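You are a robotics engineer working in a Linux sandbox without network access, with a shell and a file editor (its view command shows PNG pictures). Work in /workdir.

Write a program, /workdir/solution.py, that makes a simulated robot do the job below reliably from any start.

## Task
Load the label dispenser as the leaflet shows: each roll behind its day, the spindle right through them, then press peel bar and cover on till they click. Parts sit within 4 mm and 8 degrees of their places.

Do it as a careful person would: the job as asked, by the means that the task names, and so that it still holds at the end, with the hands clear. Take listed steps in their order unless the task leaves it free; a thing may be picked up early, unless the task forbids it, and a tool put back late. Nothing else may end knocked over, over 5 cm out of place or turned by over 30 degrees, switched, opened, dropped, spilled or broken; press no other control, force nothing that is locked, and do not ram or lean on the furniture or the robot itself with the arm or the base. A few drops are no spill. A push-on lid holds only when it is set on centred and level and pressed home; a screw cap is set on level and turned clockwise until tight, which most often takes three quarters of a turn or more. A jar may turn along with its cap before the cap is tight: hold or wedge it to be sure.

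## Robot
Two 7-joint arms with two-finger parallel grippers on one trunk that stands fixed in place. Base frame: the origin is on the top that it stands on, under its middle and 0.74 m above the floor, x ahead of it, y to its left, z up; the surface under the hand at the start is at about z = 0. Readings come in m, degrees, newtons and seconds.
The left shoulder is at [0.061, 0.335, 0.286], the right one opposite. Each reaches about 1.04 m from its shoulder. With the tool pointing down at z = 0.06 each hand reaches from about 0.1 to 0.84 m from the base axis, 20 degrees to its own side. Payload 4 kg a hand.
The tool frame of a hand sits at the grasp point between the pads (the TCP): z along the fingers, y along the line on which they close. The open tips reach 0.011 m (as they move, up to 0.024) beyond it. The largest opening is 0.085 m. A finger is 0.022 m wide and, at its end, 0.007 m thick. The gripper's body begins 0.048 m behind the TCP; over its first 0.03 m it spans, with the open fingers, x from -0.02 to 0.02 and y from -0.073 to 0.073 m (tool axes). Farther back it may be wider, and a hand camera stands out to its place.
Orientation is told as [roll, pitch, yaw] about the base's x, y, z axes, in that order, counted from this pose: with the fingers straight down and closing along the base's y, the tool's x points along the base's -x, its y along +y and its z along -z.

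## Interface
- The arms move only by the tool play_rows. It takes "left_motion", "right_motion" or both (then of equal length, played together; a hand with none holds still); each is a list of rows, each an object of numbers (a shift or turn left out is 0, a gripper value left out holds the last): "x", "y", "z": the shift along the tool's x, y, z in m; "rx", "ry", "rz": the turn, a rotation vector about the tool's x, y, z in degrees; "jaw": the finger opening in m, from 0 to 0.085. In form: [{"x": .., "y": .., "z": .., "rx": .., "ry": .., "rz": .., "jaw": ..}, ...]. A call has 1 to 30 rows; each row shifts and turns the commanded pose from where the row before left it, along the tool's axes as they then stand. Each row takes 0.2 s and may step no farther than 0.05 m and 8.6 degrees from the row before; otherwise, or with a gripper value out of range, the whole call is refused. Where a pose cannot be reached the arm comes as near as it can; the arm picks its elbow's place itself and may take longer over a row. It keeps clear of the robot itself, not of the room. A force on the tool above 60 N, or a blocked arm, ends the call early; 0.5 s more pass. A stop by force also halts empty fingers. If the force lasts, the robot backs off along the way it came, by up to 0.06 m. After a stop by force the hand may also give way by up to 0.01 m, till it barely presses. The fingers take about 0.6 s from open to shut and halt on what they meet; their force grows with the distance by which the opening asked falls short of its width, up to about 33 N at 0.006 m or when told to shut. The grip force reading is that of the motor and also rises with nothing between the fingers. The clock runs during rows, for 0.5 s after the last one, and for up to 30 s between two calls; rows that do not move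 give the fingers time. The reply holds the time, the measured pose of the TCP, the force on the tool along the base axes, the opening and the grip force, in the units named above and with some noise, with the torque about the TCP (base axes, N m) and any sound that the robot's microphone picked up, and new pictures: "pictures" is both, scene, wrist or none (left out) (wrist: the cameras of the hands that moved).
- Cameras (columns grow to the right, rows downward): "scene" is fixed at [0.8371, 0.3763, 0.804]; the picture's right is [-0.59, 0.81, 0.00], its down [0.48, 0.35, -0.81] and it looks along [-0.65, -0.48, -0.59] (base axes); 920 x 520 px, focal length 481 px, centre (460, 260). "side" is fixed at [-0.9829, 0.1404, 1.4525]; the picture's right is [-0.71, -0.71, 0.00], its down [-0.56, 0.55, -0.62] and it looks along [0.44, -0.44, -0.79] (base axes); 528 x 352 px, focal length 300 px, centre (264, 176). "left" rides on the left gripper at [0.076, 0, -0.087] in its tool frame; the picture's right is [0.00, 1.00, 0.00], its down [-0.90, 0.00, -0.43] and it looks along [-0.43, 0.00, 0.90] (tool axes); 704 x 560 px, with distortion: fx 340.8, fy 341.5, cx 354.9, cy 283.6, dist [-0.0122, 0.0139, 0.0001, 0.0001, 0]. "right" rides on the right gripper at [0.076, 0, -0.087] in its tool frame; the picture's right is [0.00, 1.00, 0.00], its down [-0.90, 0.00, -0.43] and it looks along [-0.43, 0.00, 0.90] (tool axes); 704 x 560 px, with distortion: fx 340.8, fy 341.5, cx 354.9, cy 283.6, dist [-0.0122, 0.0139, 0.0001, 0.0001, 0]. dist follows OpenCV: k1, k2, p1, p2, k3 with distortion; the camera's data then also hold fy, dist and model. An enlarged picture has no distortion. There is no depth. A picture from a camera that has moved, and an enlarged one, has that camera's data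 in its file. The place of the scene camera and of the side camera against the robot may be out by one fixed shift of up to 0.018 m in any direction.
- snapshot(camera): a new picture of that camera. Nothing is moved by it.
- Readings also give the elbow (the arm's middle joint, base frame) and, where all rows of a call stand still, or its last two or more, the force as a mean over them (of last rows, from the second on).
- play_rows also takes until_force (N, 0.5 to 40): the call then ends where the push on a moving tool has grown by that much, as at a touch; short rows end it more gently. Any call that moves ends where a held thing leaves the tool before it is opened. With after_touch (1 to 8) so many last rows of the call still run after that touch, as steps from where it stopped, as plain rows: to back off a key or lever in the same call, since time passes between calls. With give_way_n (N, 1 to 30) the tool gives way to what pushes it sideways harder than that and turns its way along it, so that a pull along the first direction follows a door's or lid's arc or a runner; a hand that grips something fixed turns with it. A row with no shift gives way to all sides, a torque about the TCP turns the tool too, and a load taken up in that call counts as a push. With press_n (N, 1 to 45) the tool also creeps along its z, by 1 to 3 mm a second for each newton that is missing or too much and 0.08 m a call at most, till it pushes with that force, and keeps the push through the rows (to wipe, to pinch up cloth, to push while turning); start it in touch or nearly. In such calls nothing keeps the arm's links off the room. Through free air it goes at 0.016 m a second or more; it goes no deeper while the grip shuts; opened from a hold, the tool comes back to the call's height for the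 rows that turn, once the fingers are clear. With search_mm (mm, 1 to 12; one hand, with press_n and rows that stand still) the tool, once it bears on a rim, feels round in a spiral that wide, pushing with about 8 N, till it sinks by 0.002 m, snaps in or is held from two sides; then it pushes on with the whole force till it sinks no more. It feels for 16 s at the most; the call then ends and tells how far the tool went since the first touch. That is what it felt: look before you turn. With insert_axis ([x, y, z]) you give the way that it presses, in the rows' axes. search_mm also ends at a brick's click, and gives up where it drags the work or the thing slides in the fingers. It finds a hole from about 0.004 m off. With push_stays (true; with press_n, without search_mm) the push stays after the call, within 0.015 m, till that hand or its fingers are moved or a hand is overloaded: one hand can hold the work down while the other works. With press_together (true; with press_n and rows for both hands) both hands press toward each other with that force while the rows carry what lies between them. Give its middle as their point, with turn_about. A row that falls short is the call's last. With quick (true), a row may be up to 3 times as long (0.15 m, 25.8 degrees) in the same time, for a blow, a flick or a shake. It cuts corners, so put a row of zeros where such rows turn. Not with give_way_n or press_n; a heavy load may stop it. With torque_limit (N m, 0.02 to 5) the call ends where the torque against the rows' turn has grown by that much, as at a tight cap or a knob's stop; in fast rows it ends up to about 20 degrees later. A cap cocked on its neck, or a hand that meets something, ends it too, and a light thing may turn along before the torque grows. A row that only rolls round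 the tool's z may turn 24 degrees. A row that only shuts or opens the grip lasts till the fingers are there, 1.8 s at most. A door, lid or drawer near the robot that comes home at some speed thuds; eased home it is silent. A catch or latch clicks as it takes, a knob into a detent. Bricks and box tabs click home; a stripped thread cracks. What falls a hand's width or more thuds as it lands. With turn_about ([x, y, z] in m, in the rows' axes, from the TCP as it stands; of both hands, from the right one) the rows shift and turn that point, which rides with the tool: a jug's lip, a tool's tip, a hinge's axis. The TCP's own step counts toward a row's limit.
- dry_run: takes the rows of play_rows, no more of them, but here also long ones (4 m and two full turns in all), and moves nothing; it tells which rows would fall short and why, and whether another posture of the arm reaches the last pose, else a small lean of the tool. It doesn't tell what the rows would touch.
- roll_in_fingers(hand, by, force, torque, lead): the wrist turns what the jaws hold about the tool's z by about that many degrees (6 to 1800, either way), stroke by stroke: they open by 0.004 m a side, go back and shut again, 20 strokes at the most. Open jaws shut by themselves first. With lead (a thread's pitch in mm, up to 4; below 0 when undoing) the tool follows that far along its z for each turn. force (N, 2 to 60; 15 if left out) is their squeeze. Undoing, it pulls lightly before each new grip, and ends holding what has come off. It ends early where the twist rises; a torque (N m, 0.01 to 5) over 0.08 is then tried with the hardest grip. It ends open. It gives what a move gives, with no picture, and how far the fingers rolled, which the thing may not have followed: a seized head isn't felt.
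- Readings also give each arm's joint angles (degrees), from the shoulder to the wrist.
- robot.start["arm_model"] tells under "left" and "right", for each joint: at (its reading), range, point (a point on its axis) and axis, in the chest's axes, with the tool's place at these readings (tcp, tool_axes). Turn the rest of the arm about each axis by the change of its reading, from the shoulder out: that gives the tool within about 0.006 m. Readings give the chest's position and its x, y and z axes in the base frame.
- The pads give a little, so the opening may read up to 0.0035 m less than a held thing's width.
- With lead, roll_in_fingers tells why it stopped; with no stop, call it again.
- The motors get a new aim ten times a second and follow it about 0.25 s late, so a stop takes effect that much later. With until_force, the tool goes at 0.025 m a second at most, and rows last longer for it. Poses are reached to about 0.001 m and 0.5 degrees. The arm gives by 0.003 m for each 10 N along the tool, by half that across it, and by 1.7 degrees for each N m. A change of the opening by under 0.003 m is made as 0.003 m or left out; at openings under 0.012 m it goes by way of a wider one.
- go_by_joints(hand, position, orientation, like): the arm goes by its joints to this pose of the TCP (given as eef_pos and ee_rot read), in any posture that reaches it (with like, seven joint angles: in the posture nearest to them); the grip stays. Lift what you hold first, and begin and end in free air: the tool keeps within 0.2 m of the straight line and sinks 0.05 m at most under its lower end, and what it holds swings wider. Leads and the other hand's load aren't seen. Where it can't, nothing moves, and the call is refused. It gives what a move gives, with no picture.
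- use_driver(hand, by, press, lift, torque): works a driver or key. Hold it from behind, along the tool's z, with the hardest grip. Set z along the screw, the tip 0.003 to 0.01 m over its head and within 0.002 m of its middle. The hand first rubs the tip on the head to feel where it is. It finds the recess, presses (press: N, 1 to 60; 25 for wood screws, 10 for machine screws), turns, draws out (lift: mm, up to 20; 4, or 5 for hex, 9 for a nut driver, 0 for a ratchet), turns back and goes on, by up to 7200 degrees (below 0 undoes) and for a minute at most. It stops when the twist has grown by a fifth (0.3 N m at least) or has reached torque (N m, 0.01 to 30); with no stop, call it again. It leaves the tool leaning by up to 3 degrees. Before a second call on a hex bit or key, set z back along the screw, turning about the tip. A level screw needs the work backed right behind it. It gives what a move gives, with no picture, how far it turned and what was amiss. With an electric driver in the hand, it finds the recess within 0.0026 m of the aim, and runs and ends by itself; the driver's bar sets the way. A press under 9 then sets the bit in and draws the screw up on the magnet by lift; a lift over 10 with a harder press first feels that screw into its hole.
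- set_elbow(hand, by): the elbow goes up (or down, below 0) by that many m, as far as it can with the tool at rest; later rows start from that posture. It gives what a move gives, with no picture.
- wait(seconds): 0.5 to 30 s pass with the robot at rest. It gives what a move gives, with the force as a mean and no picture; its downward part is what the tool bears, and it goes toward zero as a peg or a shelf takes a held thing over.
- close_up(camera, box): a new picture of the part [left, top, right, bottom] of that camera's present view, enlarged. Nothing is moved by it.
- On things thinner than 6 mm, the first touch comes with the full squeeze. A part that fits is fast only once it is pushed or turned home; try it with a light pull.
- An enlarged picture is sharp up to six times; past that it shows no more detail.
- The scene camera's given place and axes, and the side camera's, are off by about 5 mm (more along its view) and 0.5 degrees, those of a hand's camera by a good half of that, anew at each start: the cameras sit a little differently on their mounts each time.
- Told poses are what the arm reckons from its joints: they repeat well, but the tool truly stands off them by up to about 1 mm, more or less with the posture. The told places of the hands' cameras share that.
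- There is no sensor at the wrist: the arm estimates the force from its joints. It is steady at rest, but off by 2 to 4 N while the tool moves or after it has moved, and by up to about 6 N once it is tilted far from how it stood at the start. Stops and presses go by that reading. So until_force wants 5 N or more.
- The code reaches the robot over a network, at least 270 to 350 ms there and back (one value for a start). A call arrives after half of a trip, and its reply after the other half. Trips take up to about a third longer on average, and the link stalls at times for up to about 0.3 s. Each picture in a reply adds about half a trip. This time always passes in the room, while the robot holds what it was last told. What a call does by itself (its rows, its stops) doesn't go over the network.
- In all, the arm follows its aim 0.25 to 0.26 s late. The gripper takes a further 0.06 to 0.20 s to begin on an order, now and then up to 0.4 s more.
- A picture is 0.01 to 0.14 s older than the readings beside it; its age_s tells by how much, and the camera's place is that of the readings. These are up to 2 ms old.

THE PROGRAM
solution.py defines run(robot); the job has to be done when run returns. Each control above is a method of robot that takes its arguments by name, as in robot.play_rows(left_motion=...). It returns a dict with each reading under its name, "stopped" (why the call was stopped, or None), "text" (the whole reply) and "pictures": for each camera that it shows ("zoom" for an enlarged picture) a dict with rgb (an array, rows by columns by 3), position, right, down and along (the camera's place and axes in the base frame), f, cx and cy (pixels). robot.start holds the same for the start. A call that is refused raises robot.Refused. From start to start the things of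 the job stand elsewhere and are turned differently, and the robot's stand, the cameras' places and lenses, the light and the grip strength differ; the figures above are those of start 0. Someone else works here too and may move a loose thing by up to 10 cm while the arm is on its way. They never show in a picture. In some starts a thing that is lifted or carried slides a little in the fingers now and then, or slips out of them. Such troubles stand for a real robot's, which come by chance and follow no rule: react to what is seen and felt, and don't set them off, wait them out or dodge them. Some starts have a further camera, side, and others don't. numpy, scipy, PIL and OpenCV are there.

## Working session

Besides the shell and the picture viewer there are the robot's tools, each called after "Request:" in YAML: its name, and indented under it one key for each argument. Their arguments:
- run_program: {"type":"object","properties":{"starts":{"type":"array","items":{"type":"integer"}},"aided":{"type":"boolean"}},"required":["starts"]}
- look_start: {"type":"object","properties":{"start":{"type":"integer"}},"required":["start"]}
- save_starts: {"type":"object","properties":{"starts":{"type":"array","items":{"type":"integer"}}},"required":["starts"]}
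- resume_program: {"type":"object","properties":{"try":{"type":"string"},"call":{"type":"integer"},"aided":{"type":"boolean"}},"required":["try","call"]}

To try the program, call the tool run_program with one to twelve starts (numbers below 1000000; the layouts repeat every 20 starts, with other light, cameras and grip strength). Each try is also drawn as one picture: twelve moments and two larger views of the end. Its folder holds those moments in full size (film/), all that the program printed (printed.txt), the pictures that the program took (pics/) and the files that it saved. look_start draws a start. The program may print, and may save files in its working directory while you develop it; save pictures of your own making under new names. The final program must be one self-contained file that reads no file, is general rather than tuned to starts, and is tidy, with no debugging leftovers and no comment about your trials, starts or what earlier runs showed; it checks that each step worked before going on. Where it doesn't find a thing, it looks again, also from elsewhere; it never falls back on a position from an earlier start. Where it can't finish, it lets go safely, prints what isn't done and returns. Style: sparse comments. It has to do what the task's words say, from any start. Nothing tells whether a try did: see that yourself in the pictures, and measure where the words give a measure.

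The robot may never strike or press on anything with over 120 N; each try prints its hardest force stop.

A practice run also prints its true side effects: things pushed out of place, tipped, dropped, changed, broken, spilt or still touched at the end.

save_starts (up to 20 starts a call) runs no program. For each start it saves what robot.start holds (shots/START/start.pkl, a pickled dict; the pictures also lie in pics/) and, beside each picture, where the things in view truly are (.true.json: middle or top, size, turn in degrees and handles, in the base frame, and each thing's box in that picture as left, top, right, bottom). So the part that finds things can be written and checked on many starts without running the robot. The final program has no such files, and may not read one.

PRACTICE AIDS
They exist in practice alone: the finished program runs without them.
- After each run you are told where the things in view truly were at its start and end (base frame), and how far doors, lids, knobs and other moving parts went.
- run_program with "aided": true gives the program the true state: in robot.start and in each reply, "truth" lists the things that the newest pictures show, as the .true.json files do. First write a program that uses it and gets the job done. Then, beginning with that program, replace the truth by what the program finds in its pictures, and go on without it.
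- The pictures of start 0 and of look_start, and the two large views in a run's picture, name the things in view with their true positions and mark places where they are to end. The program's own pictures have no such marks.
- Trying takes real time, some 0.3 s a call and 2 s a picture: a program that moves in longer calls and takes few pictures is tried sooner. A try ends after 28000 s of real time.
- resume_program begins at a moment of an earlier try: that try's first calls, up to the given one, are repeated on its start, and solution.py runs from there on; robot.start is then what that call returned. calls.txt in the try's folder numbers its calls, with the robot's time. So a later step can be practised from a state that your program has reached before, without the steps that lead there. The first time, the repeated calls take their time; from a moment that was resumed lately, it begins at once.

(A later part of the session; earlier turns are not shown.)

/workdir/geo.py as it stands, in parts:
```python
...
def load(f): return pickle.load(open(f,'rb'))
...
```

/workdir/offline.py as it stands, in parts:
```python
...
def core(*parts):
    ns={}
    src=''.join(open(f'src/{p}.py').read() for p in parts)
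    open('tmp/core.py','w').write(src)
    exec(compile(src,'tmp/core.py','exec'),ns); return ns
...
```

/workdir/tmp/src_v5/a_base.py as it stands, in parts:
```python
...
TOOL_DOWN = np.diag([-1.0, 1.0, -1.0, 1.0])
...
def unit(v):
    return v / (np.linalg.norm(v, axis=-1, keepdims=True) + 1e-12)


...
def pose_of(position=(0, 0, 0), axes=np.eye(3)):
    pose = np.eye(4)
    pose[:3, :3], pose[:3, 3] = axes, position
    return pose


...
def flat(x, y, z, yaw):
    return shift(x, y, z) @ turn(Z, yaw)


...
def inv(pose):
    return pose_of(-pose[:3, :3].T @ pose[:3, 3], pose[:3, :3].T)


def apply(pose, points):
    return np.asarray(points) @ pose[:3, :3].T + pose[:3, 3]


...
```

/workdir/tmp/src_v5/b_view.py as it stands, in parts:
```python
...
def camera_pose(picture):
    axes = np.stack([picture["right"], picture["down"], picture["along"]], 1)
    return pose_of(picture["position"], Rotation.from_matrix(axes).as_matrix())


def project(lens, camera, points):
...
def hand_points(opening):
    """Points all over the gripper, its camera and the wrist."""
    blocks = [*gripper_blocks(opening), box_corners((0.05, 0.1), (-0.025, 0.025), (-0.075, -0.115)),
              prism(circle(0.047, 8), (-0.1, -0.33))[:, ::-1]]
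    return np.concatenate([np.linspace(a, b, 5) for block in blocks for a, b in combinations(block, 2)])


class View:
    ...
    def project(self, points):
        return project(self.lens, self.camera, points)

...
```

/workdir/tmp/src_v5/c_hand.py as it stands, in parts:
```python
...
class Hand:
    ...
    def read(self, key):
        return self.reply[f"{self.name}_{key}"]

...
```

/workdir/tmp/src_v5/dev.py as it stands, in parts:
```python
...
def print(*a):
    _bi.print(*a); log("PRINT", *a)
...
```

View /workdir/tmp/a.png

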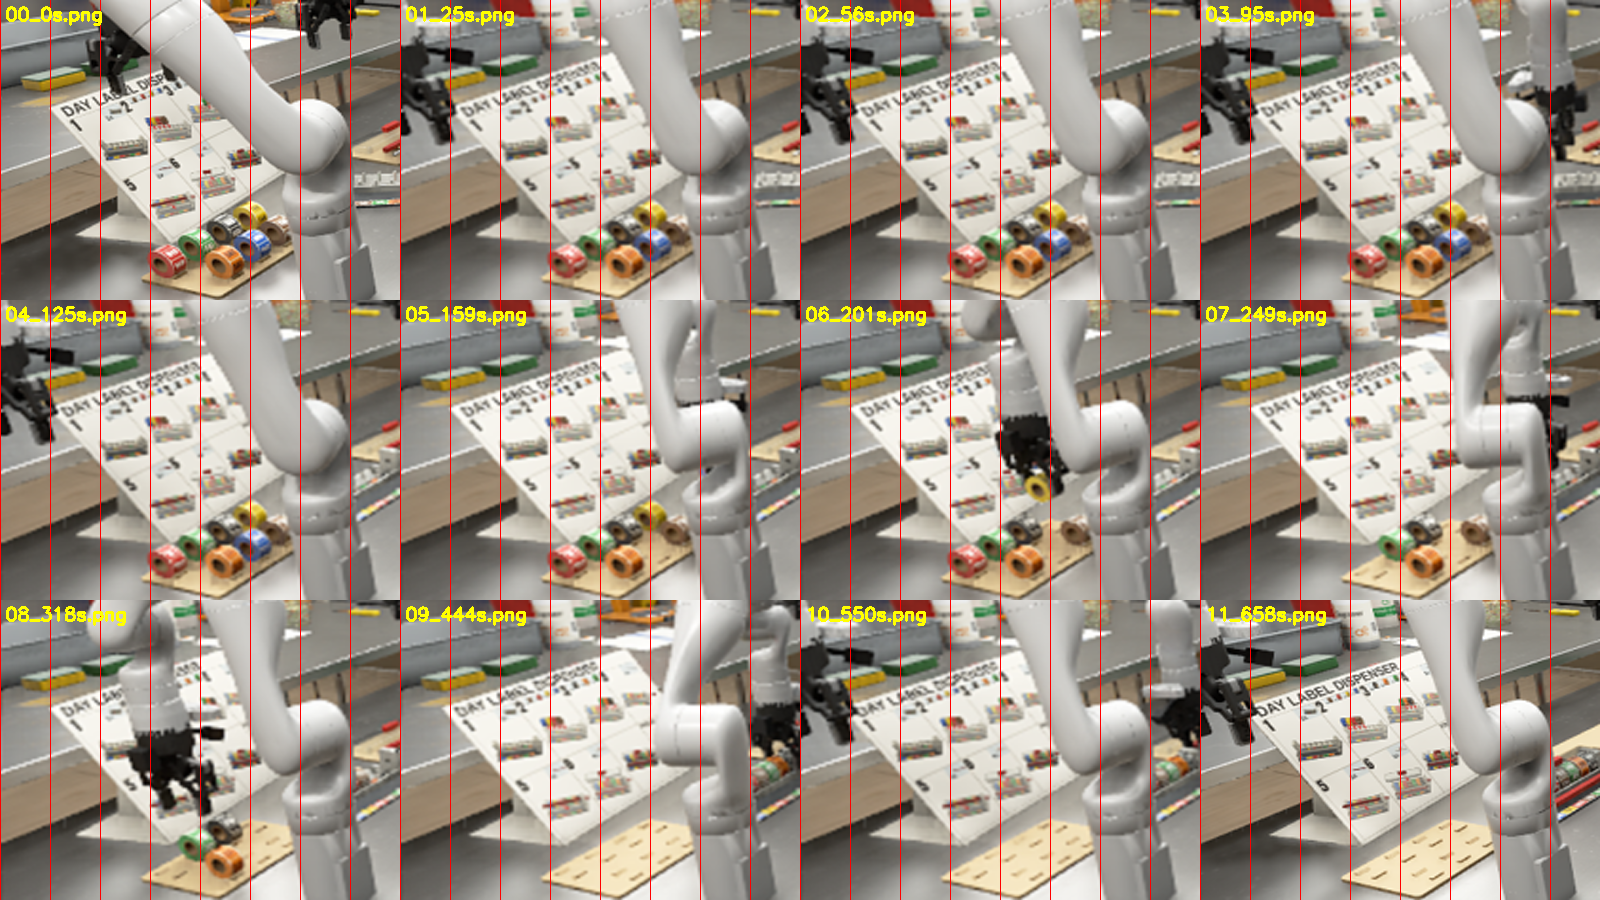

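```bash
cd /workdir && cat src/dev.py; cat lg.py; cat offline.py; python3 - <<'E'
import json,glob
for s in (1,):
    for f in sorted(glob.glob(f'shots/{s}/pics/*scene.true.json')):
        d=json.load(open(f))
        for t in (d if isinstance(d,list) else d.get('things',d)):
            if 'leaflet' in str(t): print(t)
E
ls runs/044_start81 | head; sed -n 195,260p runs/048_start141/calls.txt | tr '\n' ';'
```

```text
# ======== development only
import pickle as _pk, time as _tm, traceback as _tb, builtins as _bi, sys as _sys
_log = open("log.txt", "a")
def log(*a):
    _bi.print(*a, file=_log); _log.flush()
def print(*a):
    _bi.print(*a); log("PRINT", *a)
def fmt(p):
    return "%s yaw %.2f tilt %.2f" % (np.round(p[:3, 3] * 1000, 1), yaw_of(p), np.degrees(np.arcsin(np.clip(p[2, 0], -1, 1))))
class Spy:
    def __init__(self, robot):
        self.r = robot; self.start = robot.start; self.Refused = robot.Refused; self.n = 0; self.truth = {t['name']: t for t in robot.start.get('truth') or []}
    def __getattr__(self, name):
        f = getattr(self.r, name)
        def call(**kw):
            self.n += 1
            try:
                r = f(**kw)
            except self.Refused as e:
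                log("   #%d %s REFUSED %s" % (self.n, name, e)); self.n -= 1; raise
            for t in r.get('truth') or []: self.truth[t['name']] = t
            h = kw.get('hand') or ('left' if 'left_motion' in kw else 'right' if 'right_motion' in kw else None)
            if h and h + '_eef_pos' in r:
                extra = [l for l in r['text'].split('\n') if not l.startswith(('t:', 'left_', 'right_', 'chest', 'left joints', 'right joints', 'truth'))]
                extra = ' | '.join(extra).replace('; the commanded pose is now the measured one', ' (measured)').replace('the force on the tool changed by as much as was asked', 'TOUCH')
                log("   #%d t=%.0f %s %s %s %s F%s w%.1f j%s %s" % (self.n, r['t'], h[0], np.round(np.array(r[h + '_eef_pos']) * 1000, 1), r[h + '_ee_rot'], {k: v for k, v in kw.items() if 'motion' not in k and k not in ('hand', 'like', 'position', 'orientation')} or '', r[h + '_contact_force'], r[h + '_gripper_width'] * 1000, ' '.join(str(int(j)) for j in r[h + '_joint angles']), extra))
            return r
        return call
_view_init = View.__init__
_count = [0]
_job = [None]
def _state():
    j = _job[0]
    if j is None: return None
    return dict(model=j.robot.start.get('arm_model'), chest=j.robot.start.get('chest position'), hands={h.name: {k: (getattr(v, 'name', None) if k == 'held' else v) for k, v in vars(h).items() if k in ('mount', 'gain', 'bracket', 'held', 'holds', 'origin', 'aim', 'shoulder')} for h in j.hands},
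                things={t.name: {k: v for k, v in vars(t).items() if k in ('pose', 'done', 'empty', 'in_dispenser', 'rolled')} for t in [j.dispenser, *j.parts]}, clutter=j.clutter)
def _spy_init(self, hand, picture):
    _view_init(self, hand, picture)
    _count[0] += 1; self.index = _count[0]
    log("   view %d (call %d)" % (self.index, hand.robot.n))
    pic = dict(picture); pic['rgb'] = cv2.imencode('.png', picture['rgb'])[1]
    _pk.dump(dict(picture=pic, name=hand.name, opening=hand.opening, bracket=hand.bracket, mount=hand.mount, gain=hand.gain, truth=dict(hand.robot.truth), state=_state(), call=hand.robot.n, lens={k: v for k, v in hand.lens.items() if k != 'rgb'}), open("v%03d.pkl" % self.index, "wb"))
View.__init__ = _spy_init
_fit = fit
def fit(thing, pose, views, slack, *a):
    p, q = _fit(thing, pose, views, slack, *a)
    who = _sys._getframe(1).f_code.co_name
    if who not in ('spot_part', 'find_dispenser', '<listcomp>', '<genexpr>', 'calibrate', 'fit_in_depth', 'search'):
        log("fit %s in %s v%s: %s q=%.2f moved %s" % (thing.name, who, [v.index for v in views], fmt(p), q, np.round(to_step(inv(pose) @ p) * [1e3, 1e3, 1e3, 57.3, 57.3, 57.3], 1)))
    return p, q
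_fid = fit_in_depth
def fit_in_depth(thing, pose, views):
    p, q = _fid(thing, pose, views)
    log("fit %s in inspect v%s: %s rolled %d q=%.2f" % (thing.name, [v.index for v in views], fmt(p) if p is not None else None, thing.rolled, q))
    return p, q
_ch = Job.check_hold
def _spy_hold(self, hand, part):
    before = hand.holds
    v = _ch(self, hand, part)
    log("fit %s in check_hold v[%d]: %s slid %s" % (part.name, v.index, fmt(v.tool @ hand.holds), np.round(to_step(inv(before) @ hand.holds) * [1e3, 1e3, 1e3, 57.3, 57.3, 57.3], 1)))
    return v
Job.check_hold = _spy_hold
_job_init = Job.__init__
def _spy_job(self, robot):
    _job_init(self, robot); _job[0] = self
Job.__init__ = _spy_job
def restore(job, state):
    things = {t.name: t for t in [job.dispenser, *job.parts]}
    for n, d in state['things'].items():
        for k, v in d.items(): setattr(things[n], k, v)
    for h in job.hands:
        for k, v in state['hands'][h.name].items():
            if k != 'aim': setattr(h, k, things.get(v) if k == 'held' else v)
        job.calibrated.add(h)
    job.clutter = state['clutter']
_run = run
def run(robot):
    robot = Spy(robot)
    t0 = _tm.process_time()
    try:
        if 'STATE' in globals():
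            robot.start.setdefault('arm_model', STATE['model'])
            job = Job(robot); restore(job, STATE)
            experiment(job, robot)
        else:
            _run(robot)
    except Exception:
        log(_tb.format_exc()); raise
    finally:
        log('cpu %.0f s' % (_tm.process_time() - t0))
import sys,re
# lg.py run [from_call to_call] : compact log
L=open(f'runs/{sys.argv[1]}/log.txt').read().split('\n'); a,b=(int(sys.argv[2]),int(sys.argv[3])) if len(sys.argv)>3 else (0,10**6); n=0
for l in L:
    m=re.match(r'   #(\d+)',l)
    if m: n=int(m[1])
    if a<=n<=b and not l.startswith('   view') and 'in fit_in_depth' not in l:
        l=re.sub(r'; the commanded pose now.*?got','',l).replace("'until_force'",'uf').replace('stopped in ','').replace(' (left hand)','').replace(' (right hand)','')
        print(re.sub(r' +',' ',l)[:330])
import pickle,glob,cv2,numpy as np,types
def core(*parts):
    ns={}
    src=''.join(open(f'src/{p}.py').read() for p in parts)
    open('tmp/core.py','w').write(src)
    exec(compile(src,'tmp/core.py','exec'),ns); return ns
def rec(run,i):
    d=pickle.load(open(f'runs/{run}/v{i:03d}.pkl','rb')); d['picture']['rgb']=cv2.imdecode(d['picture']['rgb'],1); return d
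def mkview(ns,run,i,hands=None):
    d=rec(run,i)
    h=hands.get(d['name']) if hands is not None else None
    if h is None:
        h=types.SimpleNamespace(name=d['name'],bracket=d['bracket'],mount=d['mount'],gain=d.get('gain'),lens=d['lens'])
        if hands is not None: hands[d['name']]=h
    h.opening=d['opening']
    v=ns['View'](h,d['picture']); v.truth=d['truth']; return v
def draw(ns,view,items):
    im=np.ascontiguousarray(view.lens['rgb'][:,:,::-1]).copy()
    im[view.clear<.5]=im[view.clear<.5]*.5+np.array([60,0,60])
    for thing,pose in items:
        if pose is None: continue
        for p,t,o,c in thing.edges(ns['apply'](ns['inv'](pose),view.eye)):
            q,n,f,vis=view.find_edges(ns['apply'](pose,p),t@pose[:3,:3].T,o@pose[:3,:3].T,c,0.0015)
            P=view.project(ns['apply'](pose,p))
            for a,b,ff,vv in zip(P,q,f,vis):
                if vv: cv2.circle(im,tuple(((a-.5)*16).astype(int)),16,(0,255,0) if ff and np.linalg.norm(a-b)<2*max(.5,view.scale(pose[:3,3])*2e-4) else (255,0,255),-1,cv2.LINE_AA,4)
    return im
{'name': 'label dispenser leaflet', 'centre': [0.565, 0.117, 0.133], 'size': [0.42, 0.193, 0.265], 'yaw': -79.0, 'tilt': 0, 'foot_top_z': [0.0, 0.265], 'box': [78, 210, 217, 325]}
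calls.txt
film
film.png
log.txt
pics
printed.txt
solution.py
v001.pkl
v002.pkl
v003.pkl
195 423.4 s close_up;196 426.1 s play_rows;197 426.4 s close_up;198 428.7 s play_rows;199 430.3 s play_rows;200 432.2 s play_rows;201 436.7 s play_rows;202 437.1 s snapshot;203 439.2 s play_rows;204 442.8 s play_rows;205 444.2 s play_rows;206 445.6 s play_rows;207 447.3 s play_rows;208 449.6 s play_rows;209 450.0 s close_up;210 451.7 s play_rows;211 452.2 s close_up;212 454.1 s play_rows;213 454.5 s close_up;214 459.7 s play_rows;215 462.5 s play_rows;216 462.9 s close_up;217 466.1 s play_rows;218 466.5 s close_up;219 469.0 s play_rows;220 469.4 s close_up;221 473.1 s play_rows;222 475.4 s play_rows;223 475.8 s close_up;224 478.6 s play_rows;225 478.9 s snapshot;226 480.4 s play_rows;227 482.0 s play_rows;228 483.9 s play_rows;229 485.7 s play_rows;230 488.4 s play_rows;231 494.0 s play_rows;232 494.3 s snapshot;233 496.1 s play_rows;234 496.5 s snapshot;235 498.3 s play_rows;236 498.7 s snapshot;237 500.5 s play_rows;238 500.9 s snapshot;239 505.1 s play_rows;240 510.8 s play_rows;241 511.8 s play_rows;242 513.5 s play_rows;243 514.6 s play_rows;244 517.8 s play_rows;245 518.8 s play_rows;246 521.5 s play_rows;247 522.6 s play_rows;248 525.1 s play_rows;249 526.1 s play_rows;250 528.6 s play_rows;251 529.7 s play_rows;252 532.2 s play_rows;253 533.2 s play_rows;254 535.9 s play_rows;255 536.9 s play_rows;256 539.9 s play_rows;257 540.9 s play_rows;258 543.4 s play_rows;259 544.5 s play_rows;260 546.2 s play_rows;
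```

```bash
cd /workdir && sed -n 140,196p runs/048_start141/calls.txt | tr '\n' ';'; echo; ls runs/048_start141/pics | head -8; ls runs/048_start141/pics | wc -l; python3 - <<'E'
import json,glob,numpy as np
for f in sorted(glob.glob('runs/048_start141/pics/*.json')):
    d=json.load(open(f))
    n=f.split('/')[-1]
    if 'true' in n: continue
    k=int(n[:3])
    if 50<=k<=80: print(n,np.round(d['position'],3),np.round(d['along'],2),d.get('t'))
print(d)
E
```

```text
140 305.6 s close_up;141 308.2 s play_rows;142 308.6 s close_up;143 317.9 s play_rows;144 320.2 s play_rows;145 320.5 s close_up;146 323.1 s play_rows;147 323.5 s close_up;148 325.7 s play_rows;149 327.3 s play_rows;150 329.2 s play_rows;151 330.3 s play_rows;152 334.7 s play_rows;153 335.1 s snapshot;154 337.3 s play_rows;155 341.0 s play_rows;156 342.2 s play_rows;157 343.5 s play_rows;158 345.2 s play_rows;159 347.1 s play_rows;160 347.4 s close_up;161 351.2 s play_rows;162 351.5 s close_up;163 354.2 s play_rows;164 354.5 s close_up;165 360.6 s play_rows;166 362.9 s play_rows;167 363.3 s close_up;168 366.0 s play_rows;169 366.4 s close_up;170 368.4 s play_rows;171 370.1 s play_rows;172 371.9 s play_rows;173 373.0 s play_rows;174 377.9 s play_rows;175 378.3 s snapshot;176 380.4 s play_rows;177 384.0 s play_rows;178 385.3 s play_rows;179 386.5 s play_rows;180 388.2 s play_rows;181 390.3 s play_rows;182 390.7 s close_up;183 395.1 s play_rows;184 395.4 s close_up;185 398.3 s play_rows;186 398.7 s close_up;187 404.2 s play_rows;188 404.6 s close_up;189 408.0 s play_rows;190 408.4 s close_up;191 411.1 s play_rows;192 411.5 s close_up;193 420.7 s play_rows;194 423.0 s play_rows;195 423.4 s close_up;196 426.1 s play_rows;
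000_left.json
000_left.png
000_right.json
000_right.png
000_scene.json
000_scene.png
000_side.json
000_side.png
178
052_right.json [0.338 0.026 0.116] [-0.38 -0.21 -0.9 ] None
065_zoom.json [0.238 0.042 0.277] [ 0.   -0.09 -1.  ] None
069_zoom.json [0.376 0.195 0.355] [-0.21  0.28 -0.94] None
072_zoom.json [0.291 0.174 0.234] [-0.15  0.49 -0.86] None
074_zoom.json [0.278 0.287 0.272] [-0.09  0.02 -1.  ] None
078_zoom.json [0.288 0.218 0.167] [-0.2   0.42 -0.88] None
080_zoom.json [0.281 0.217 0.127] [-0.2   0.42 -0.88] None
{'position': [0.2396, 0.0425, 0.2759], 'right': [1.0, 0.0, 0.0032], 'down': [-0.0002, -0.9962, 0.0867], 'along': [0.0033, -0.0867, -0.9962], 'f': 575.3, 'cx': 309.5, 'cy': 293.5, 'age_s': 0.042}
```

```bash
cd /workdir && python3 - <<'E'
import json,glob,numpy as np,cv2
fs=[]
for f in sorted(glob.glob('runs/048_start141/pics/*.json')):
    d=json.load(open(f))
    n=f.split('/')[-1]
    if 'true' in n: continue
    k=int(n[:3])
    if 175<=k<=202: print(n,np.round(d['position'],3),np.round(d['along'],2),np.round(d['right'],2)); fs.append(f[:-5]+'.png')
ims=[cv2.resize(cv2.imread(f),(352,280)) for f in fs][:12]
for im,f in zip(ims,fs): cv2.putText(im,f.split('/')[-1],(5,20),0,.6,(0,255,255),2)
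while len(ims)%4: ims.append(ims[0]*0)
cv2.imwrite('tmp/a.png',np.vstack([np.hstack(ims[i:i+4]) for i in range(0,len(ims),4)]))
E
```

```text
175_zoom.json [0.341 0.322 0.273] [-0. -0. -1.] [-1. -0.  0.]
179_zoom.json [0.346 0.248 0.169] [-0.02  0.43 -0.9 ] [-1.   -0.03  0.01]
181_zoom.json [0.345 0.247 0.129] [-0.01  0.43 -0.9 ] [-1.   -0.03 -0.  ]
188_left.json [ 0.283 -0.087  0.195] [-0.    0.43 -0.9 ] [-1. -0.  0.]
195_zoom.json [ 0.247 -0.027  0.273] [-0.04  0.16 -0.99] [-1.   -0.01  0.04]
197_zoom.json [0.3   0.24  0.239] [-0.19  0.44 -0.88] [-0.98  0.    0.22]
200_zoom.json [0.254 0.347 0.272] [ 0.   -0.01 -1.  ] [-1.  0. -0.]
```

View /workdir/tmp/a.png

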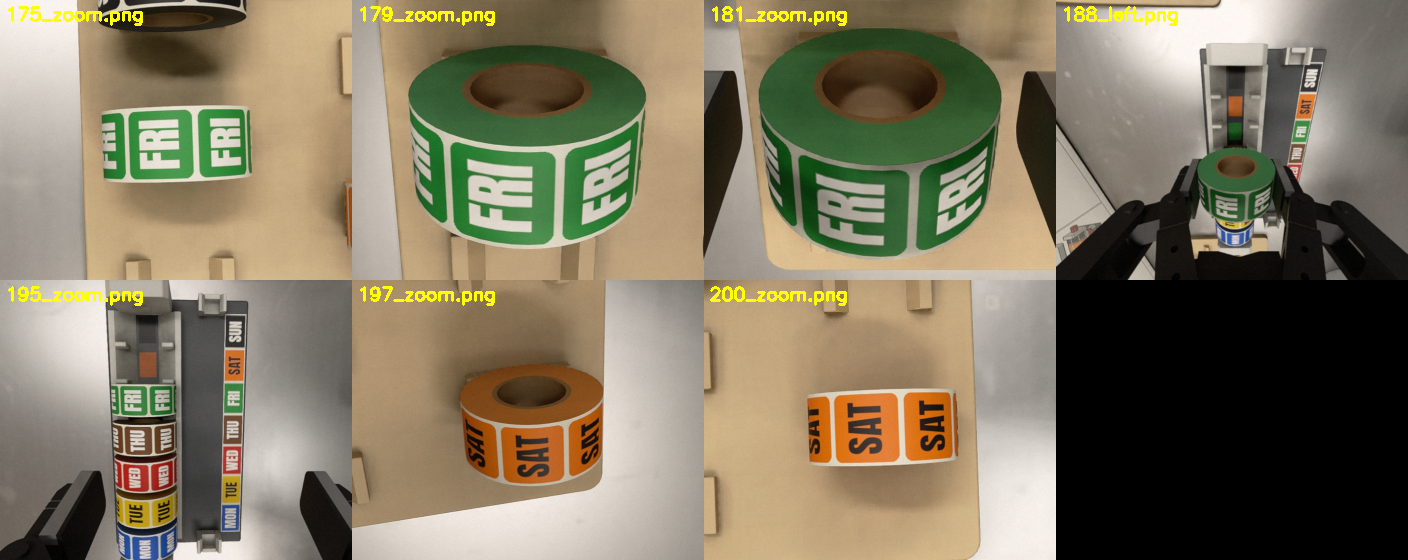

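```bash
cd /workdir && python3 - <<'E'
import json,glob,numpy as np,cv2
fs=[]
for f in sorted(glob.glob('runs/048_start141/pics/*.json')):
    d=json.load(open(f))
    n=f.split('/')[-1]
    if 'true' in n: continue
    k=int(n[:3])
    if 215<=k<=252: print(n,np.round(d['position'],3),np.round(d['along'],2),np.round(d['right'],2)); fs.append(f[:-5]+'.png')
ims=[cv2.resize(cv2.imread(f),(352,280)) for f in fs][:12]
for im,f in zip(ims,fs): cv2.putText(im,f.split('/')[-1],(5,20),0,.6,(0,255,255),2)
while len(ims)%4: ims.append(ims[0]*0)
cv2.imwrite('tmp/a.png',np.vstack([np.hstack(ims[i:i+4]) for i in range(0,len(ims),4)]))
E
```

```text
219_zoom.json [ 0.246 -0.026  0.272] [-0.04  0.15 -0.99] [-1.    0.    0.04]
222_zoom.json [0.514 0.198 0.33 ] [ 0.    0.46 -0.89] [-1.  0. -0.]
224_zoom.json [0.541 0.31  0.387] [ 0. -0. -1.] [-1.  0. -0.]
226_zoom.json [0.514 0.265 0.367] [-0.    0.25 -0.97] [-1.  0.  0.]
228_zoom.json [0.344 0.155 0.237] [-0.    0.46 -0.89] [-1. -0.  0.]
230_zoom.json [0.342 0.266 0.273] [ 0.01 -0.01 -1.  ] [-1.    0.   -0.01]
234_zoom.json [0.347 0.192 0.169] [-0.01  0.43 -0.9 ] [-1.   -0.03 -0.  ]
236_zoom.json [0.347 0.192 0.129] [-0.01  0.43 -0.9 ] [-1.   -0.03 -0.  ]
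241_left.json [ 0.281 -0.146  0.192] [ 0.01  0.42 -0.91] [-1.    0.01 -0.  ]
249_zoom.json [ 0.246 -0.026  0.272] [-0.04  0.16 -0.99] [-1.    0.    0.04]
251_zoom.json [ 0.246 -0.027  0.273] [-0.04  0.16 -0.99] [-1.    0.    0.04]
```

View /workdir/tmp/a.png

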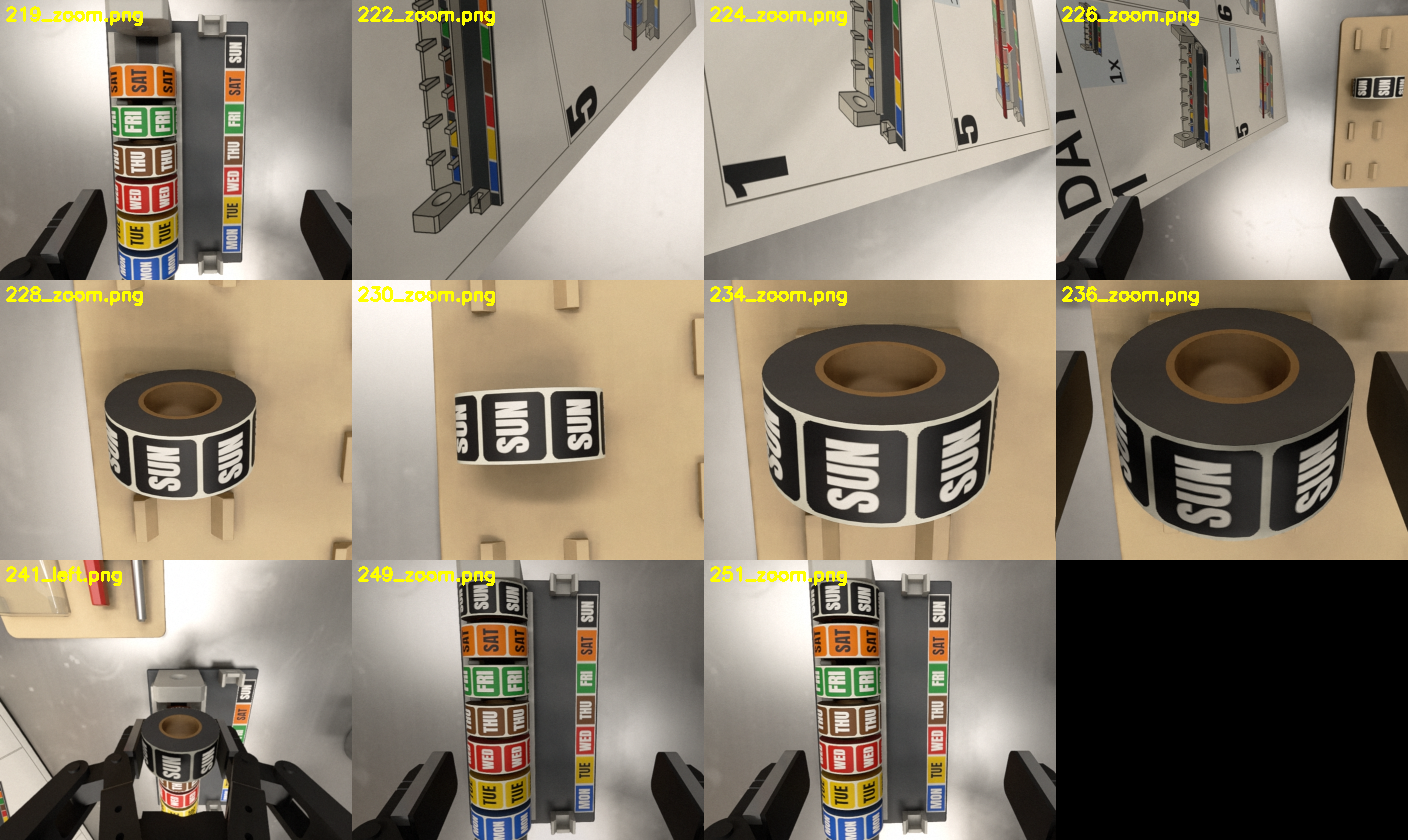

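```bash
cd /workdir && cat > leaf.py <<'E'
import json,glob,re,sys,numpy as np,cv2
from offline import *
ns=core('a_base','b_view','b2_models','c_hand'); globals().update({k:v for k,v in ns.items() if not k.startswith('__')})
def leaflet(s):
    for f in sorted(glob.glob(f'shots/{s%20}/pics/*.true.json')):
        d=json.load(open(f))
        for t in (d if isinstance(d,list) else d.get('things',d)):
            if 'leaflet' in str(t): return t
def sheet(t,run=0.134):
    P=flat(*t['centre'][:2],0,t['yaw']); d=t['size'][1]/2
    return apply(P,[(-.21,-d,0),(.21,-d,0),(.21,-d+run,.265),(-.21,-d+run,.265)])
def clearance(t,pts,run=0.134):
    c=sheet(t,run); u=unit(c[1]-c[0]); v=unit(c[3]-c[0]); n=np.cross(u,v)
    L=(pts-c[0])@np.stack([u,v,n],1)
    lo=np.array([0,0,-0.01]); hi=np.array([.42,np.linalg.norm(c[3]-c[0]),0])
    return np.linalg.norm(np.maximum(np.maximum(lo-L,L-hi),0),axis=1).min()
if __name__=='__main__':
    for s in range(20):
        t=leaflet(s)
        print(s, t and (t['centre'],t['size'],t['yaw'],np.round(sheet(t)[:2,:2],3).tolist()))
    t=leaflet(1); out=[]
    for f in ('000_left','000_side','000_scene'):
        d=json.load(open(f'runs/048_start141/pics/{f}.json')); im=cv2.imread(f'runs/048_start141/pics/{f}.png')
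        for run,col in ((.134,(0,0,255)),(.193,(255,0,0))):
            px=project(d,camera_pose(d),sheet(t,run)); cv2.polylines(im,[px.astype(np.int32)],True,col,1)
        out.append(cv2.resize(im,None,fx=420/im.shape[0],fy=420/im.shape[0]))
    cv2.imwrite('tmp/a.png',np.hstack([o[:420] for o in out]))
E
python3 leaf.py
```

```text
0 ([0.581, -0.036, 0.133], [0.42, 0.193, 0.265], -87.0, [[0.474, 0.169], [0.496, -0.251]])
1 ([0.565, 0.117, 0.133], [0.42, 0.193, 0.265], -79.0, [[0.43, 0.305], [0.51, -0.108]])
2 ([0.582, 0.077, 0.133], [0.42, 0.193, 0.265], -87.0, [[0.475, 0.282], [0.497, -0.138]])
3 ([0.576, 0.057, 0.133], [0.42, 0.193, 0.265], -90.0, [[0.479, 0.267], [0.48, -0.153]])
4 ([0.579, 0.061, 0.133], [0.42, 0.193, 0.265], -95.0, [[0.501, 0.279], [0.465, -0.14]])
5 ([0.576, 0.016, 0.133], [0.42, 0.193, 0.265], -89.0, [[0.476, 0.224], [0.483, -0.196]])
6 ([0.579, 0.042, 0.133], [0.42, 0.193, 0.265], -93.0, [[0.494, 0.257], [0.472, -0.163]])
7 ([0.582, 0.042, 0.133], [0.42, 0.193, 0.265], -92.0, [[0.493, 0.255], [0.478, -0.165]])
8 ([0.555, 0.033, 0.133], [0.42, 0.193, 0.265], -93.0, [[0.47, 0.248], [0.448, -0.172]])
9 ([0.546, 0.143, 0.133], [0.42, 0.193, 0.265], -86.0, [[0.435, 0.346], [0.464, -0.073]])
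10 ([0.573, -0.028, 0.133], [0.42, 0.193, 0.265], -91.0, [[0.48, 0.184], [0.473, -0.236]])
11 ([0.584, -0.01, 0.133], [0.42, 0.193, 0.265], -90.0, [[0.487, 0.2], [0.488, -0.22]])
12 ([0.582, 0.04, 0.133], [0.42, 0.193, 0.265], -90.0, [[0.485, 0.25], [0.486, -0.17]])
13 ([0.583, 0.139, 0.133], [0.42, 0.193, 0.265], -89.0, [[0.483, 0.347], [0.49, -0.073]])
14 ([0.541, 0.125, 0.133], [0.42, 0.193, 0.265], -91.0, [[0.448, 0.337], [0.441, -0.083]])
15 ([0.574, 0.018, 0.133], [0.42, 0.193, 0.265], -91.0, [[0.481, 0.23], [0.474, -0.19]])
16 ([0.542, 0.0, 0.133], [0.42, 0.193, 0.265], -102.0, [[0.491, 0.225], [0.404, -0.185]])
17 ([0.574, 0.042, 0.133], [0.42, 0.193, 0.265], -93.0, [[0.489, 0.257], [0.467, -0.163]])
18 ([0.571, 0.118, 0.133], [0.42, 0.193, 0.265], -97.0, [[0.501, 0.338], [0.45, -0.079]])
19 ([0.576, 0.068, 0.133], [0.42, 0.193, 0.265], -94.0, [[0.494, 0.284], [0.465, -0.135]])
```

View /workdir/tmp/a.png

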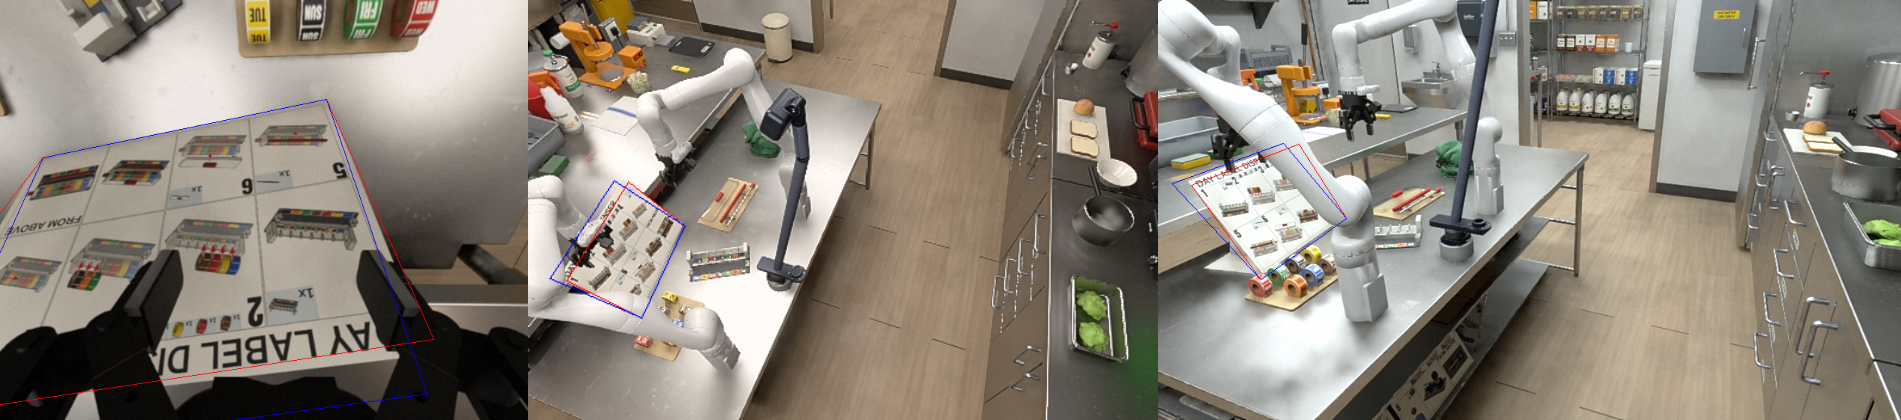

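```bash
cd /workdir && cat > leaf2.py <<'E'
from leaf import *
import os
for r in sorted(sum((glob.glob(f'runs/{n}_start*') for n in sys.argv[1:]),[])):
    s=int(r.split('start')[1]); t=leaflet(s); res=[]; last={}; step=''
    if not os.path.exists(r+'/log.txt'): continue
    L=open(r+'/log.txt').read().split('\n')
    for i,l in enumerate(L):
        m=re.match(r'   #(\d+) t=(\d+) (\w) \[(.*?)\] \[(.*?)\].* w([\d.]+) j',l)
        if not m: continue
        p=np.array(m[4].split(),float)/1000; a=np.array(m[5].split(','),float)
        T=pose_of(p,Rotation.from_euler('xyz',a,degrees=True).as_matrix())@TOOL_DOWN
        pts=hand_points(float(m[6])/1000)
        c=clearance(t,apply(T,pts),.153) if p[0]>.3 else 1
        nxt=next((x[4:40] for x in L[i:] if x.startswith('fit')),'')
        res.append((round(c*1000),int(m[1]),m[3],np.round(p*1000).astype(int).tolist(),np.round(a).astype(int).tolist(),nxt))
    res.sort(); print(r[5:],s%20,*[x for x in res[:2] if x[0]<45] or [res[0][0]])
E
python3 leaf2.py 039 042 044 047; python3 - <<'E'
from leaf import *
t=leaflet(1); d0=rec('044_start81',1)
for f in ('222_zoom','224_zoom','226_zoom'):
    d=json.load(open(f'runs/048_start141/pics/{f}.json')); T=camera_pose(d)@inv(d0['bracket'])
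    print(f,np.round(T[:3,3],3),clearance(t,apply(T,hand_points(.085)),.153))
E
```

```text
039_start41 1 50
039_start42 2 (42, 297, 'r', [416, -173, 28], [0, 0, -91], 'cover in grasp v[80]: [ 416.8 -172.7')
039_start43 3 78
039_start44 4 (35, 357, 'r', [412, -191, 29], [0, 0, -90], 'cover in grasp v[97]: [ 412.3 -191.4') (37, 359, 'r', [413, -192, 29], [0, 0, -90], 'cover in check_hold v[98]: [281.1 11')
039_start45 5 (44, 299, 'r', [410, -245, 28], [0, 0, -88], 'cover in grasp v[80]: [ 409.8 -245.6')
039_start46 6 52
039_start47 7 82
039_start48 8 59
039_start50 10 (31, 296, 'r', [408, -277, 29], [0, 0, -87], 'cover in grasp v[80]: [ 407.9 -277.4') (36, 298, 'r', [408, -278, 30], [0, 0, -87], 'cover in check_hold v[81]: [280.8  2')
039_start51 11 83
042_start52 12 (31, 305, 'r', [414, -199, 28], [0, 0, -90], 'cover in grasp v[84]: [ 415.  -199.1') (34, 307, 'r', [415, -199, 29], [0, 0, -90], 'cover in check_hold v[85]: [283.4  9')
042_start54 14 47
042_start55 15 102
042_start57 17 68
042_start59 19 66
042_start60 0 67
042_start64 4 (35, 313, 'r', [410, -191, 28], [0, 0, -90], 'cover in grasp v[85]: [ 410.5 -191.3') (37, 315, 'r', [410, -191, 28], [0, 0, -89], 'cover in check_hold v[86]: [285.4 12')
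042_start72 12 (30, 317, 'r', [416, -199, 28], [0, 0, -90], 'cover in grasp v[86]: [ 415.9 -199.2') (34, 319, 'r', [416, -200, 29], [0, 0, -90], 'cover in check_hold v[87]: [281.6  9')
042_start76 16 (14, 230, 'l', [380, -214, 158], [44, 25, 113], 'spindle in line_up v[66, 67, 68, 69]')
042_start78 18 50
044_start80 0 66
044_start81 1 52
044_start82 2 (42, 297, 'r', [416, -172, 29], [0, 0, -91], 'cover in grasp v[80]: [ 415.1 -171.9')
044_start83 3 78
044_start85 5 (43, 306, 'r', [409, -245, 28], [0, 0, -88], 'cover in grasp v[80]: [ 410.4 -244.8')
044_start86 6 52
044_start87 7 81
044_start89 9 66
044_start93 13 74
044_start95 15 74
047_start104 4 (36, 305, 'r', [409, -192, 28], [0, 0, -90], 'cover in grasp v[84]: [ 409.2 -191.8') (38, 307, 'r', [409, -191, 29], [0, 0, -90], 'cover in check_hold v[85]: [283.6 12')
047_start108 8 54
047_start110 10 (31, 296, 'r', [407, -276, 29], [0, 0, -87], 'cover in grasp v[81]: [ 407.5 -276.8') (35, 298, 'r', [407, -276, 29], [0, 0, -87], 'cover in check_hold v[82]: [280.9  3')
047_start111 11 82
047_start112 12 (30, 296, 'r', [415, -199, 29], [0, 0, -90], 'cover in grasp v[80]: [ 415.  -199.5') (34, 298, 'r', [416, -199, 29], [0, 0, -90], 'cover in check_hold v[81]: [282.2  8')
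047_start114 14 48
047_start116 16 (18, 231, 'l', [378, -205, 156], [44, 26, 112], 'dispenser in check_dispenser v[67, 6')
047_start117 17 72
047_start118 18 54
047_start119 19 70
047_start123 3 80
047_start135 15 78
222_zoom [0.514 0.277 0.248] 0.003659561871833997
224_zoom [0.541 0.342 0.278] 0.0046763415301734656
226_zoom [0.514 0.323 0.268] 0.005537050158893133
```

```bash
cd /workdir && python3 lg.py 047_start116 229 290 | cut -c1-210
```

```text
 #229 t=474 r [ 284.3 -450.6 95.1] [-3.8, 0.6, -89.3] F[1.4, -1.9, -0.5] w19.1 j-23 18 4 135 0 30 118 
 #230 t=476 r [ 283.9 -450.4 50.8] [-3.8, 0.6, -89.4] {uf: 7} F[1.4, -1.2, -0.5] w19.1 j-24 26 3 137 -1 19 119 
 #231 t=482 l [ 377.6 -204.8 155.6] [43.9, 25.7, 112.0] F[-2.4, 1.5, -0.3] w85.0 j40 54 7 69 -57 76 67 
 #233 t=485 l [ 348.5 -203.2 174.2] [30.2, 30.2, 105.9] F[-1.0, 0.2, 0.0] w85.0 j46 43 8 83 -55 61 73 
 #235 t=487 l [ 317.6 -203.9 185.3] [15.7, 32.9, 98.1] F[-0.9, -0.3, -0.6] w85.0 j54 34 9 95 -54 46 76 
 #237 t=489 l [ 283.2 -202.6 189.2] [-0.2, 33.8, 89.7] F[0.3, -0.1, -0.4] w85.0 j64 27 9 105 -52 27 76 
fit dispenser in check_dispenser v[67, 68, 69, 70]: [256. -64.4 8.1] yaw -90.10 tilt 0.00 q=0.74 moved [-0.3 -1. -0.3 0. 0. -0. ]
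 #239 t=494 r [ 280.8 -450. 48.3] [-5.8, 0.5, -90.2] F[1.6, -1.2, -0.1] w19.1 j-22 27 5 136 0 21 117 
 #240 t=500 l [452.3 449.8 277.7] [-0.2, 0.3, 89.8] F[-0.8, -1.5, -0.5] w85.0 j15 18 43 94 -13 72 121 
 #241 t=501 r [ 280.8 -449.8 48.3] [-5.8, 0.5, -90.1] F[1.5, -1.1, 0.0] w19.1 j-22 27 5 136 0 21 117 
 #242 t=503 r [ 281.4 -435. 48.8] [-5.8, 0.5, -90.1] {uf: 7} F[2.1, 0.4, -0.8] w19.1 j-19 27 4 137 0 20 114 
 #243 t=504 r [ 281.3 -435.4 48.3] [-5.8, 0.7, -90.2] F[2.1, -0.6, -1.6] w19.1 j-20 27 4 137 -1 20 115 
 #244 t=507 r [ 281.6 -417.2 49.2] [-5.8, 0.6, -90.2] {uf: 7} F[1.8, -1.6, -1.0] w19.1 j-16 26 4 138 -1 20 112 
 #245 t=508 r [ 281.6 -417.4 49.2] [-5.8, 0.7, -90.2] F[1.6, -1.8, -0.6] w19.1 j-16 26 4 138 -1 20 112 
 #246 t=511 r [ 281.8 -374.8 49.4] [-5.8, 0.6, -90.2] {uf: 7} F[1.9, -2.5, -0.8] w19.1 j-6 26 6 140 -6 19 108 
 #247 t=512 r [ 281.8 -374.9 49.4] [-5.9, 0.6, -90.2] F[1.8, -2.5, -0.7] w19.1 j-6 26 6 140 -6 19 108 
 #248 t=515 r [ 281.7 -334.9 49.8] [-5.9, 0.6, -90.2] {uf: 7} F[0.8, 0.4, -1.0] w19.1 j2 25 5 141 -8 18 101 
 #249 t=516 r [ 281.8 -334.9 49.9] [-5.8, 0.6, -90.2] F[0.8, 0.2, -1.1] w19.1 j2 25 5 141 -8 18 101 
 #250 t=518 r [ 282. -295.3 50.1] [-5.8, 0.6, -90.2] {uf: 7} F[2.6, -3.2, -1.6] w19.1 j10 25 5 141 -10 19 93 
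 #251 t=520 r [ 281.8 -295.5 50. ] [-5.8, 0.6, -90.2] F[2.8, -3.3, -1.6] w19.1 j10 25 5 141 -10 19 93 
 #252 t=522 r [ 281.9 -256.2 50.2] [-5.9, 0.4, -90.2] {uf: 7} F[1.2, -2.0, -3.4] w19.1 j19 26 4 139 -11 20 86 
 #253 t=523 r [ 282. -256.2 50.3] [-5.8, 0.5, -90.2] F[1.3, -1.8, -3.5] w19.1 j19 26 4 139 -11 20 86 
 #254 t=526 r [ 282.4 -213.1 49.8] [-5.8, 0.5, -90.1] {uf: 7} F[3.0, -1.9, -2.7] w19.1 j27 27 4 137 -13 21 79 
 #255 t=527 r [ 282.4 -213.2 49.8] [-5.8, 0.5, -90.2] F[3.0, -1.1, -2.8] w19.1 j27 27 4 137 -13 21 79 
 #256 t=530 r [ 282.4 -205.4 49.8] [-5.8, 0.6, -90.2] {uf: 7} F[0.7, 0.0, -3.4] w19.1 j28 27 4 136 -13 21 77 row 8: TOUCH
 #257 t=531 r [ 282.4 -205.6 49.9] [-5.8, 0.5, -90.3] F[0.9, 0.1, -5.7] w19.1 j28 27 4 136 -13 21 77 
 #258 t=532 r [ 282.3 -205. 49.8] [-5.8, 0.6, -90.3] {uf: 7} F[1.8, -1.2, -3.4] w19.1 j28 27 4 136 -13 21 77 row 4: TOUCH
 #259 t=533 r [ 282.3 -205. 49.9] [-5.8, 0.5, -90.3] F[2.2, -2.5, -7.3] w19.1 j28 27 4 136 -13 21 77 
 #260 t=535 r [ 282.1 -204. 49.4] [-5.8, 0.8, -90.4] {uf: 7} F[1.5, -1.1, -3.4] w19.1 j28 27 3 136 -13 21 77 row 4: TOUCH
 #261 t=537 r [ 281.9 -216.4 50.2] [-5.9, 0.9, -90.5] F[0.2, 0.9, -2.4] w19.1 j25 26 3 137 -13 21 79 
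 #262 t=538 r [ 281.8 -216.8 49.8] [-5.9, 1.5, -90.6] F[0.9, 0.9, -3.2] w19.1 j24 26 2 137 -13 20 80 
 #263 t=539 r [ 282.2 -213.6 49.6] [-5.9, 1.5, -90.5] {uf: 7} F[0.9, -1.5, -1.9] w19.1 j24 27 2 137 -13 20 80 
 #264 t=540 r [ 282.2 -213.7 49.6] [-5.8, 1.5, -90.5] F[1.0, -0.9, -2.2] w19.1 j24 27 2 137 -13 20 80 
 #265 t=543 r [ 281.9 -203. 49.5] [-5.8, 1.6, -90.5] {uf: 7} F[0.9, -1.9, -1.8] w19.1 j26 27 2 136 -13 21 78 row 8: TOUCH
 #266 t=544 r [ 281.9 -203.3 49.6] [-5.8, 1.5, -90.5] F[1.3, -1.5, -4.0] w19.1 j26 27 2 136 -13 21 78 
 #267 t=546 r [ 282.4 -201.9 49.5] [-5.9, 1.5, -90.4] {uf: 7} F[0.8, -0.4, -4.3] w19.1 j27 27 2 136 -13 21 77 row 5: TOUCH
 #268 t=547 r [ 282.4 -202. 49.4] [-5.9, 1.6, -90.5] F[0.6, -0.3, -1.6] w19.1 j26 27 2 136 -13 21 78 
 #269 t=548 r [ 282.2 -201.2 49.4] [-5.9, 1.5, -90.4] {uf: 7} F[1.0, -1.0, -1.2] w19.1 j27 27 2 136 -13 21 77 row 4: TOUCH
 #270 t=550 r [ 282.2 -213.3 49.7] [-5.9, 1.5, -90.5] F[0.1, -0.2, -0.7] w19.1 j24 27 2 137 -13 20 79 
 #271 t=551 r [ 282.3 -212.7 50.1] [-5.9, 0.3, -90.4] F[0.4, -0.7, -0.3] w19.1 j27 27 3 136 -12 21 77 
 #272 t=554 r [ 282.4 -202.5 49.7] [-5.9, -0.4, -90.4] {uf: 7} F[2.2, -1.3, -0.8] w19.1 j30 27 4 135 -11 22 74 row 10: TOUCH
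 #273 t=555 r [ 282.4 -202.4 49.7] [-5.9, -0.4, -90.3] F[2.4, -1.5, -1.7] w19.1 j30 27 4 135 -11 22 74 
 #274 t=557 r [ 282.4 -200.2 49.5] [-5.9, -0.4, -90.3] {uf: 7} F[1.1, -1.7, -2.1] w19.1 j30 27 4 135 -11 22 74 row 5: TOUCH
 #275 t=558 r [ 282.4 -200.2 49.5] [-5.9, -0.5, -90.3] F[1.0, -1.4, -2.0] w19.1 j30 27 4 135 -11 22 74 
 #276 t=560 r [ 282.4 -196.3 49.2] [-5.9, -0.3, -90.3] {uf: 7} F[0.7, -2.4, -1.0] w19.1 j31 27 4 135 -11 22 73 row 6: TOUCH
 #277 t=561 r [ 282.4 -196.3 49.2] [-5.9, -0.4, -90.3] F[0.8, -2.8, -0.4] w19.1 j31 27 4 135 -11 22 73 
 #278 t=563 r [ 282.4 -196.2 49.2] [-5.9, -0.5, -90.3] {uf: 7} F[1.3, -3.4, -1.5] w19.1 j31 27 4 135 -11 22 73 row 3: TOUCH
fit dispenser in check_dispenser v[71]: [255.5 -63.4 8.3] yaw -90.19 tilt 0.00 q=1.00 moved [-1. -0.5 0.2 0. 0. -0.1]
 #280 t=565 r [ 282.4 -196.1 50.3] [-5.9, 0.0, -90.4] F[-0.7, -1.8, 1.7] w28.5 j30 27 4 135 -11 22 73 
 #281 t=566 r [ 281.8 -196.5 62.3] [-5.9, 0.0, -90.4] F[0.7, -0.1, -1.4] w28.5 j31 25 4 135 -11 25 73 
 #282 t=568 r [ 281.7 -196.6 125.2] [-5.8, 0.0, -90.4] F[1.8, -0.7, 0.0] w28.5 j33 14 6 130 -6 39 68 
 #283 t=570 r [ 284.4 -226.5 143.1] [-1.6, 24.6, -90.7] F[0.6, -1.6, 0.5] w85.0 j-12 11 -7 139 -37 39 127 
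fit dispenser in check_dispenser v[72]: [254.6 -64.1 8.1] yaw -90.21 tilt 0.00 q=0.72 moved [ 0.6 -0.8 -0.2 0. 0. -0. ]
fit spindle in knob_gap v[72]: [ 280.9 -193.1 35.4] yaw 89.78 tilt -0.01 q=0.75 moved [-0.9 -0.4 -0. -0. 0. -0. ]
 #285 t=574 r [ 418.9 -439.9 157. ] [-30.4, 23.2, -103.0] F[-0.6, -0.2, 1.3] w85.0 j-23 44 6 82 -15 90 117 
fit peel bar in inspect v[73]: [ 343.2 -397.3 21.8] yaw -91.98 tilt 0.15 q=0.95 moved [-7.6 1.4 10.8 -0. 0.1 0. ]
 #287 t=577 r [ 343. -428.2 187.4] [0.0, 25.5, -89.9] F[2.8, -3.1, -0.2] w85.0 j-36 19 3 114 -22 65 143 
fit peel bar in inspect v[73, 74]: [ 342.8 -397.2 21.1] yaw -92.02 tilt 0.06 rolled 0 q=0.96
 #289 t=581 r [ 344.1 -366. 110.1] [0.0, 0.1, -91.9] F[1.4, -0.7, 0.9] w22.2 j-1 16 7 131 -4 31 100 
 #290 t=583 r [ 344.1 -366.4 74.9] [0.1, 0.1, -91.9] {uf: 7} F[1.9, -2.6, 1.0] w22.2 j-3 22 5 134 -5 23 101 
fit peel bar in grasp v[75]: [ 342.9 -396.8 21.6] yaw -92.02 tilt 0.03 q=1.00 moved [-0.3 0. 0.5 0. -0. -0. ]
```

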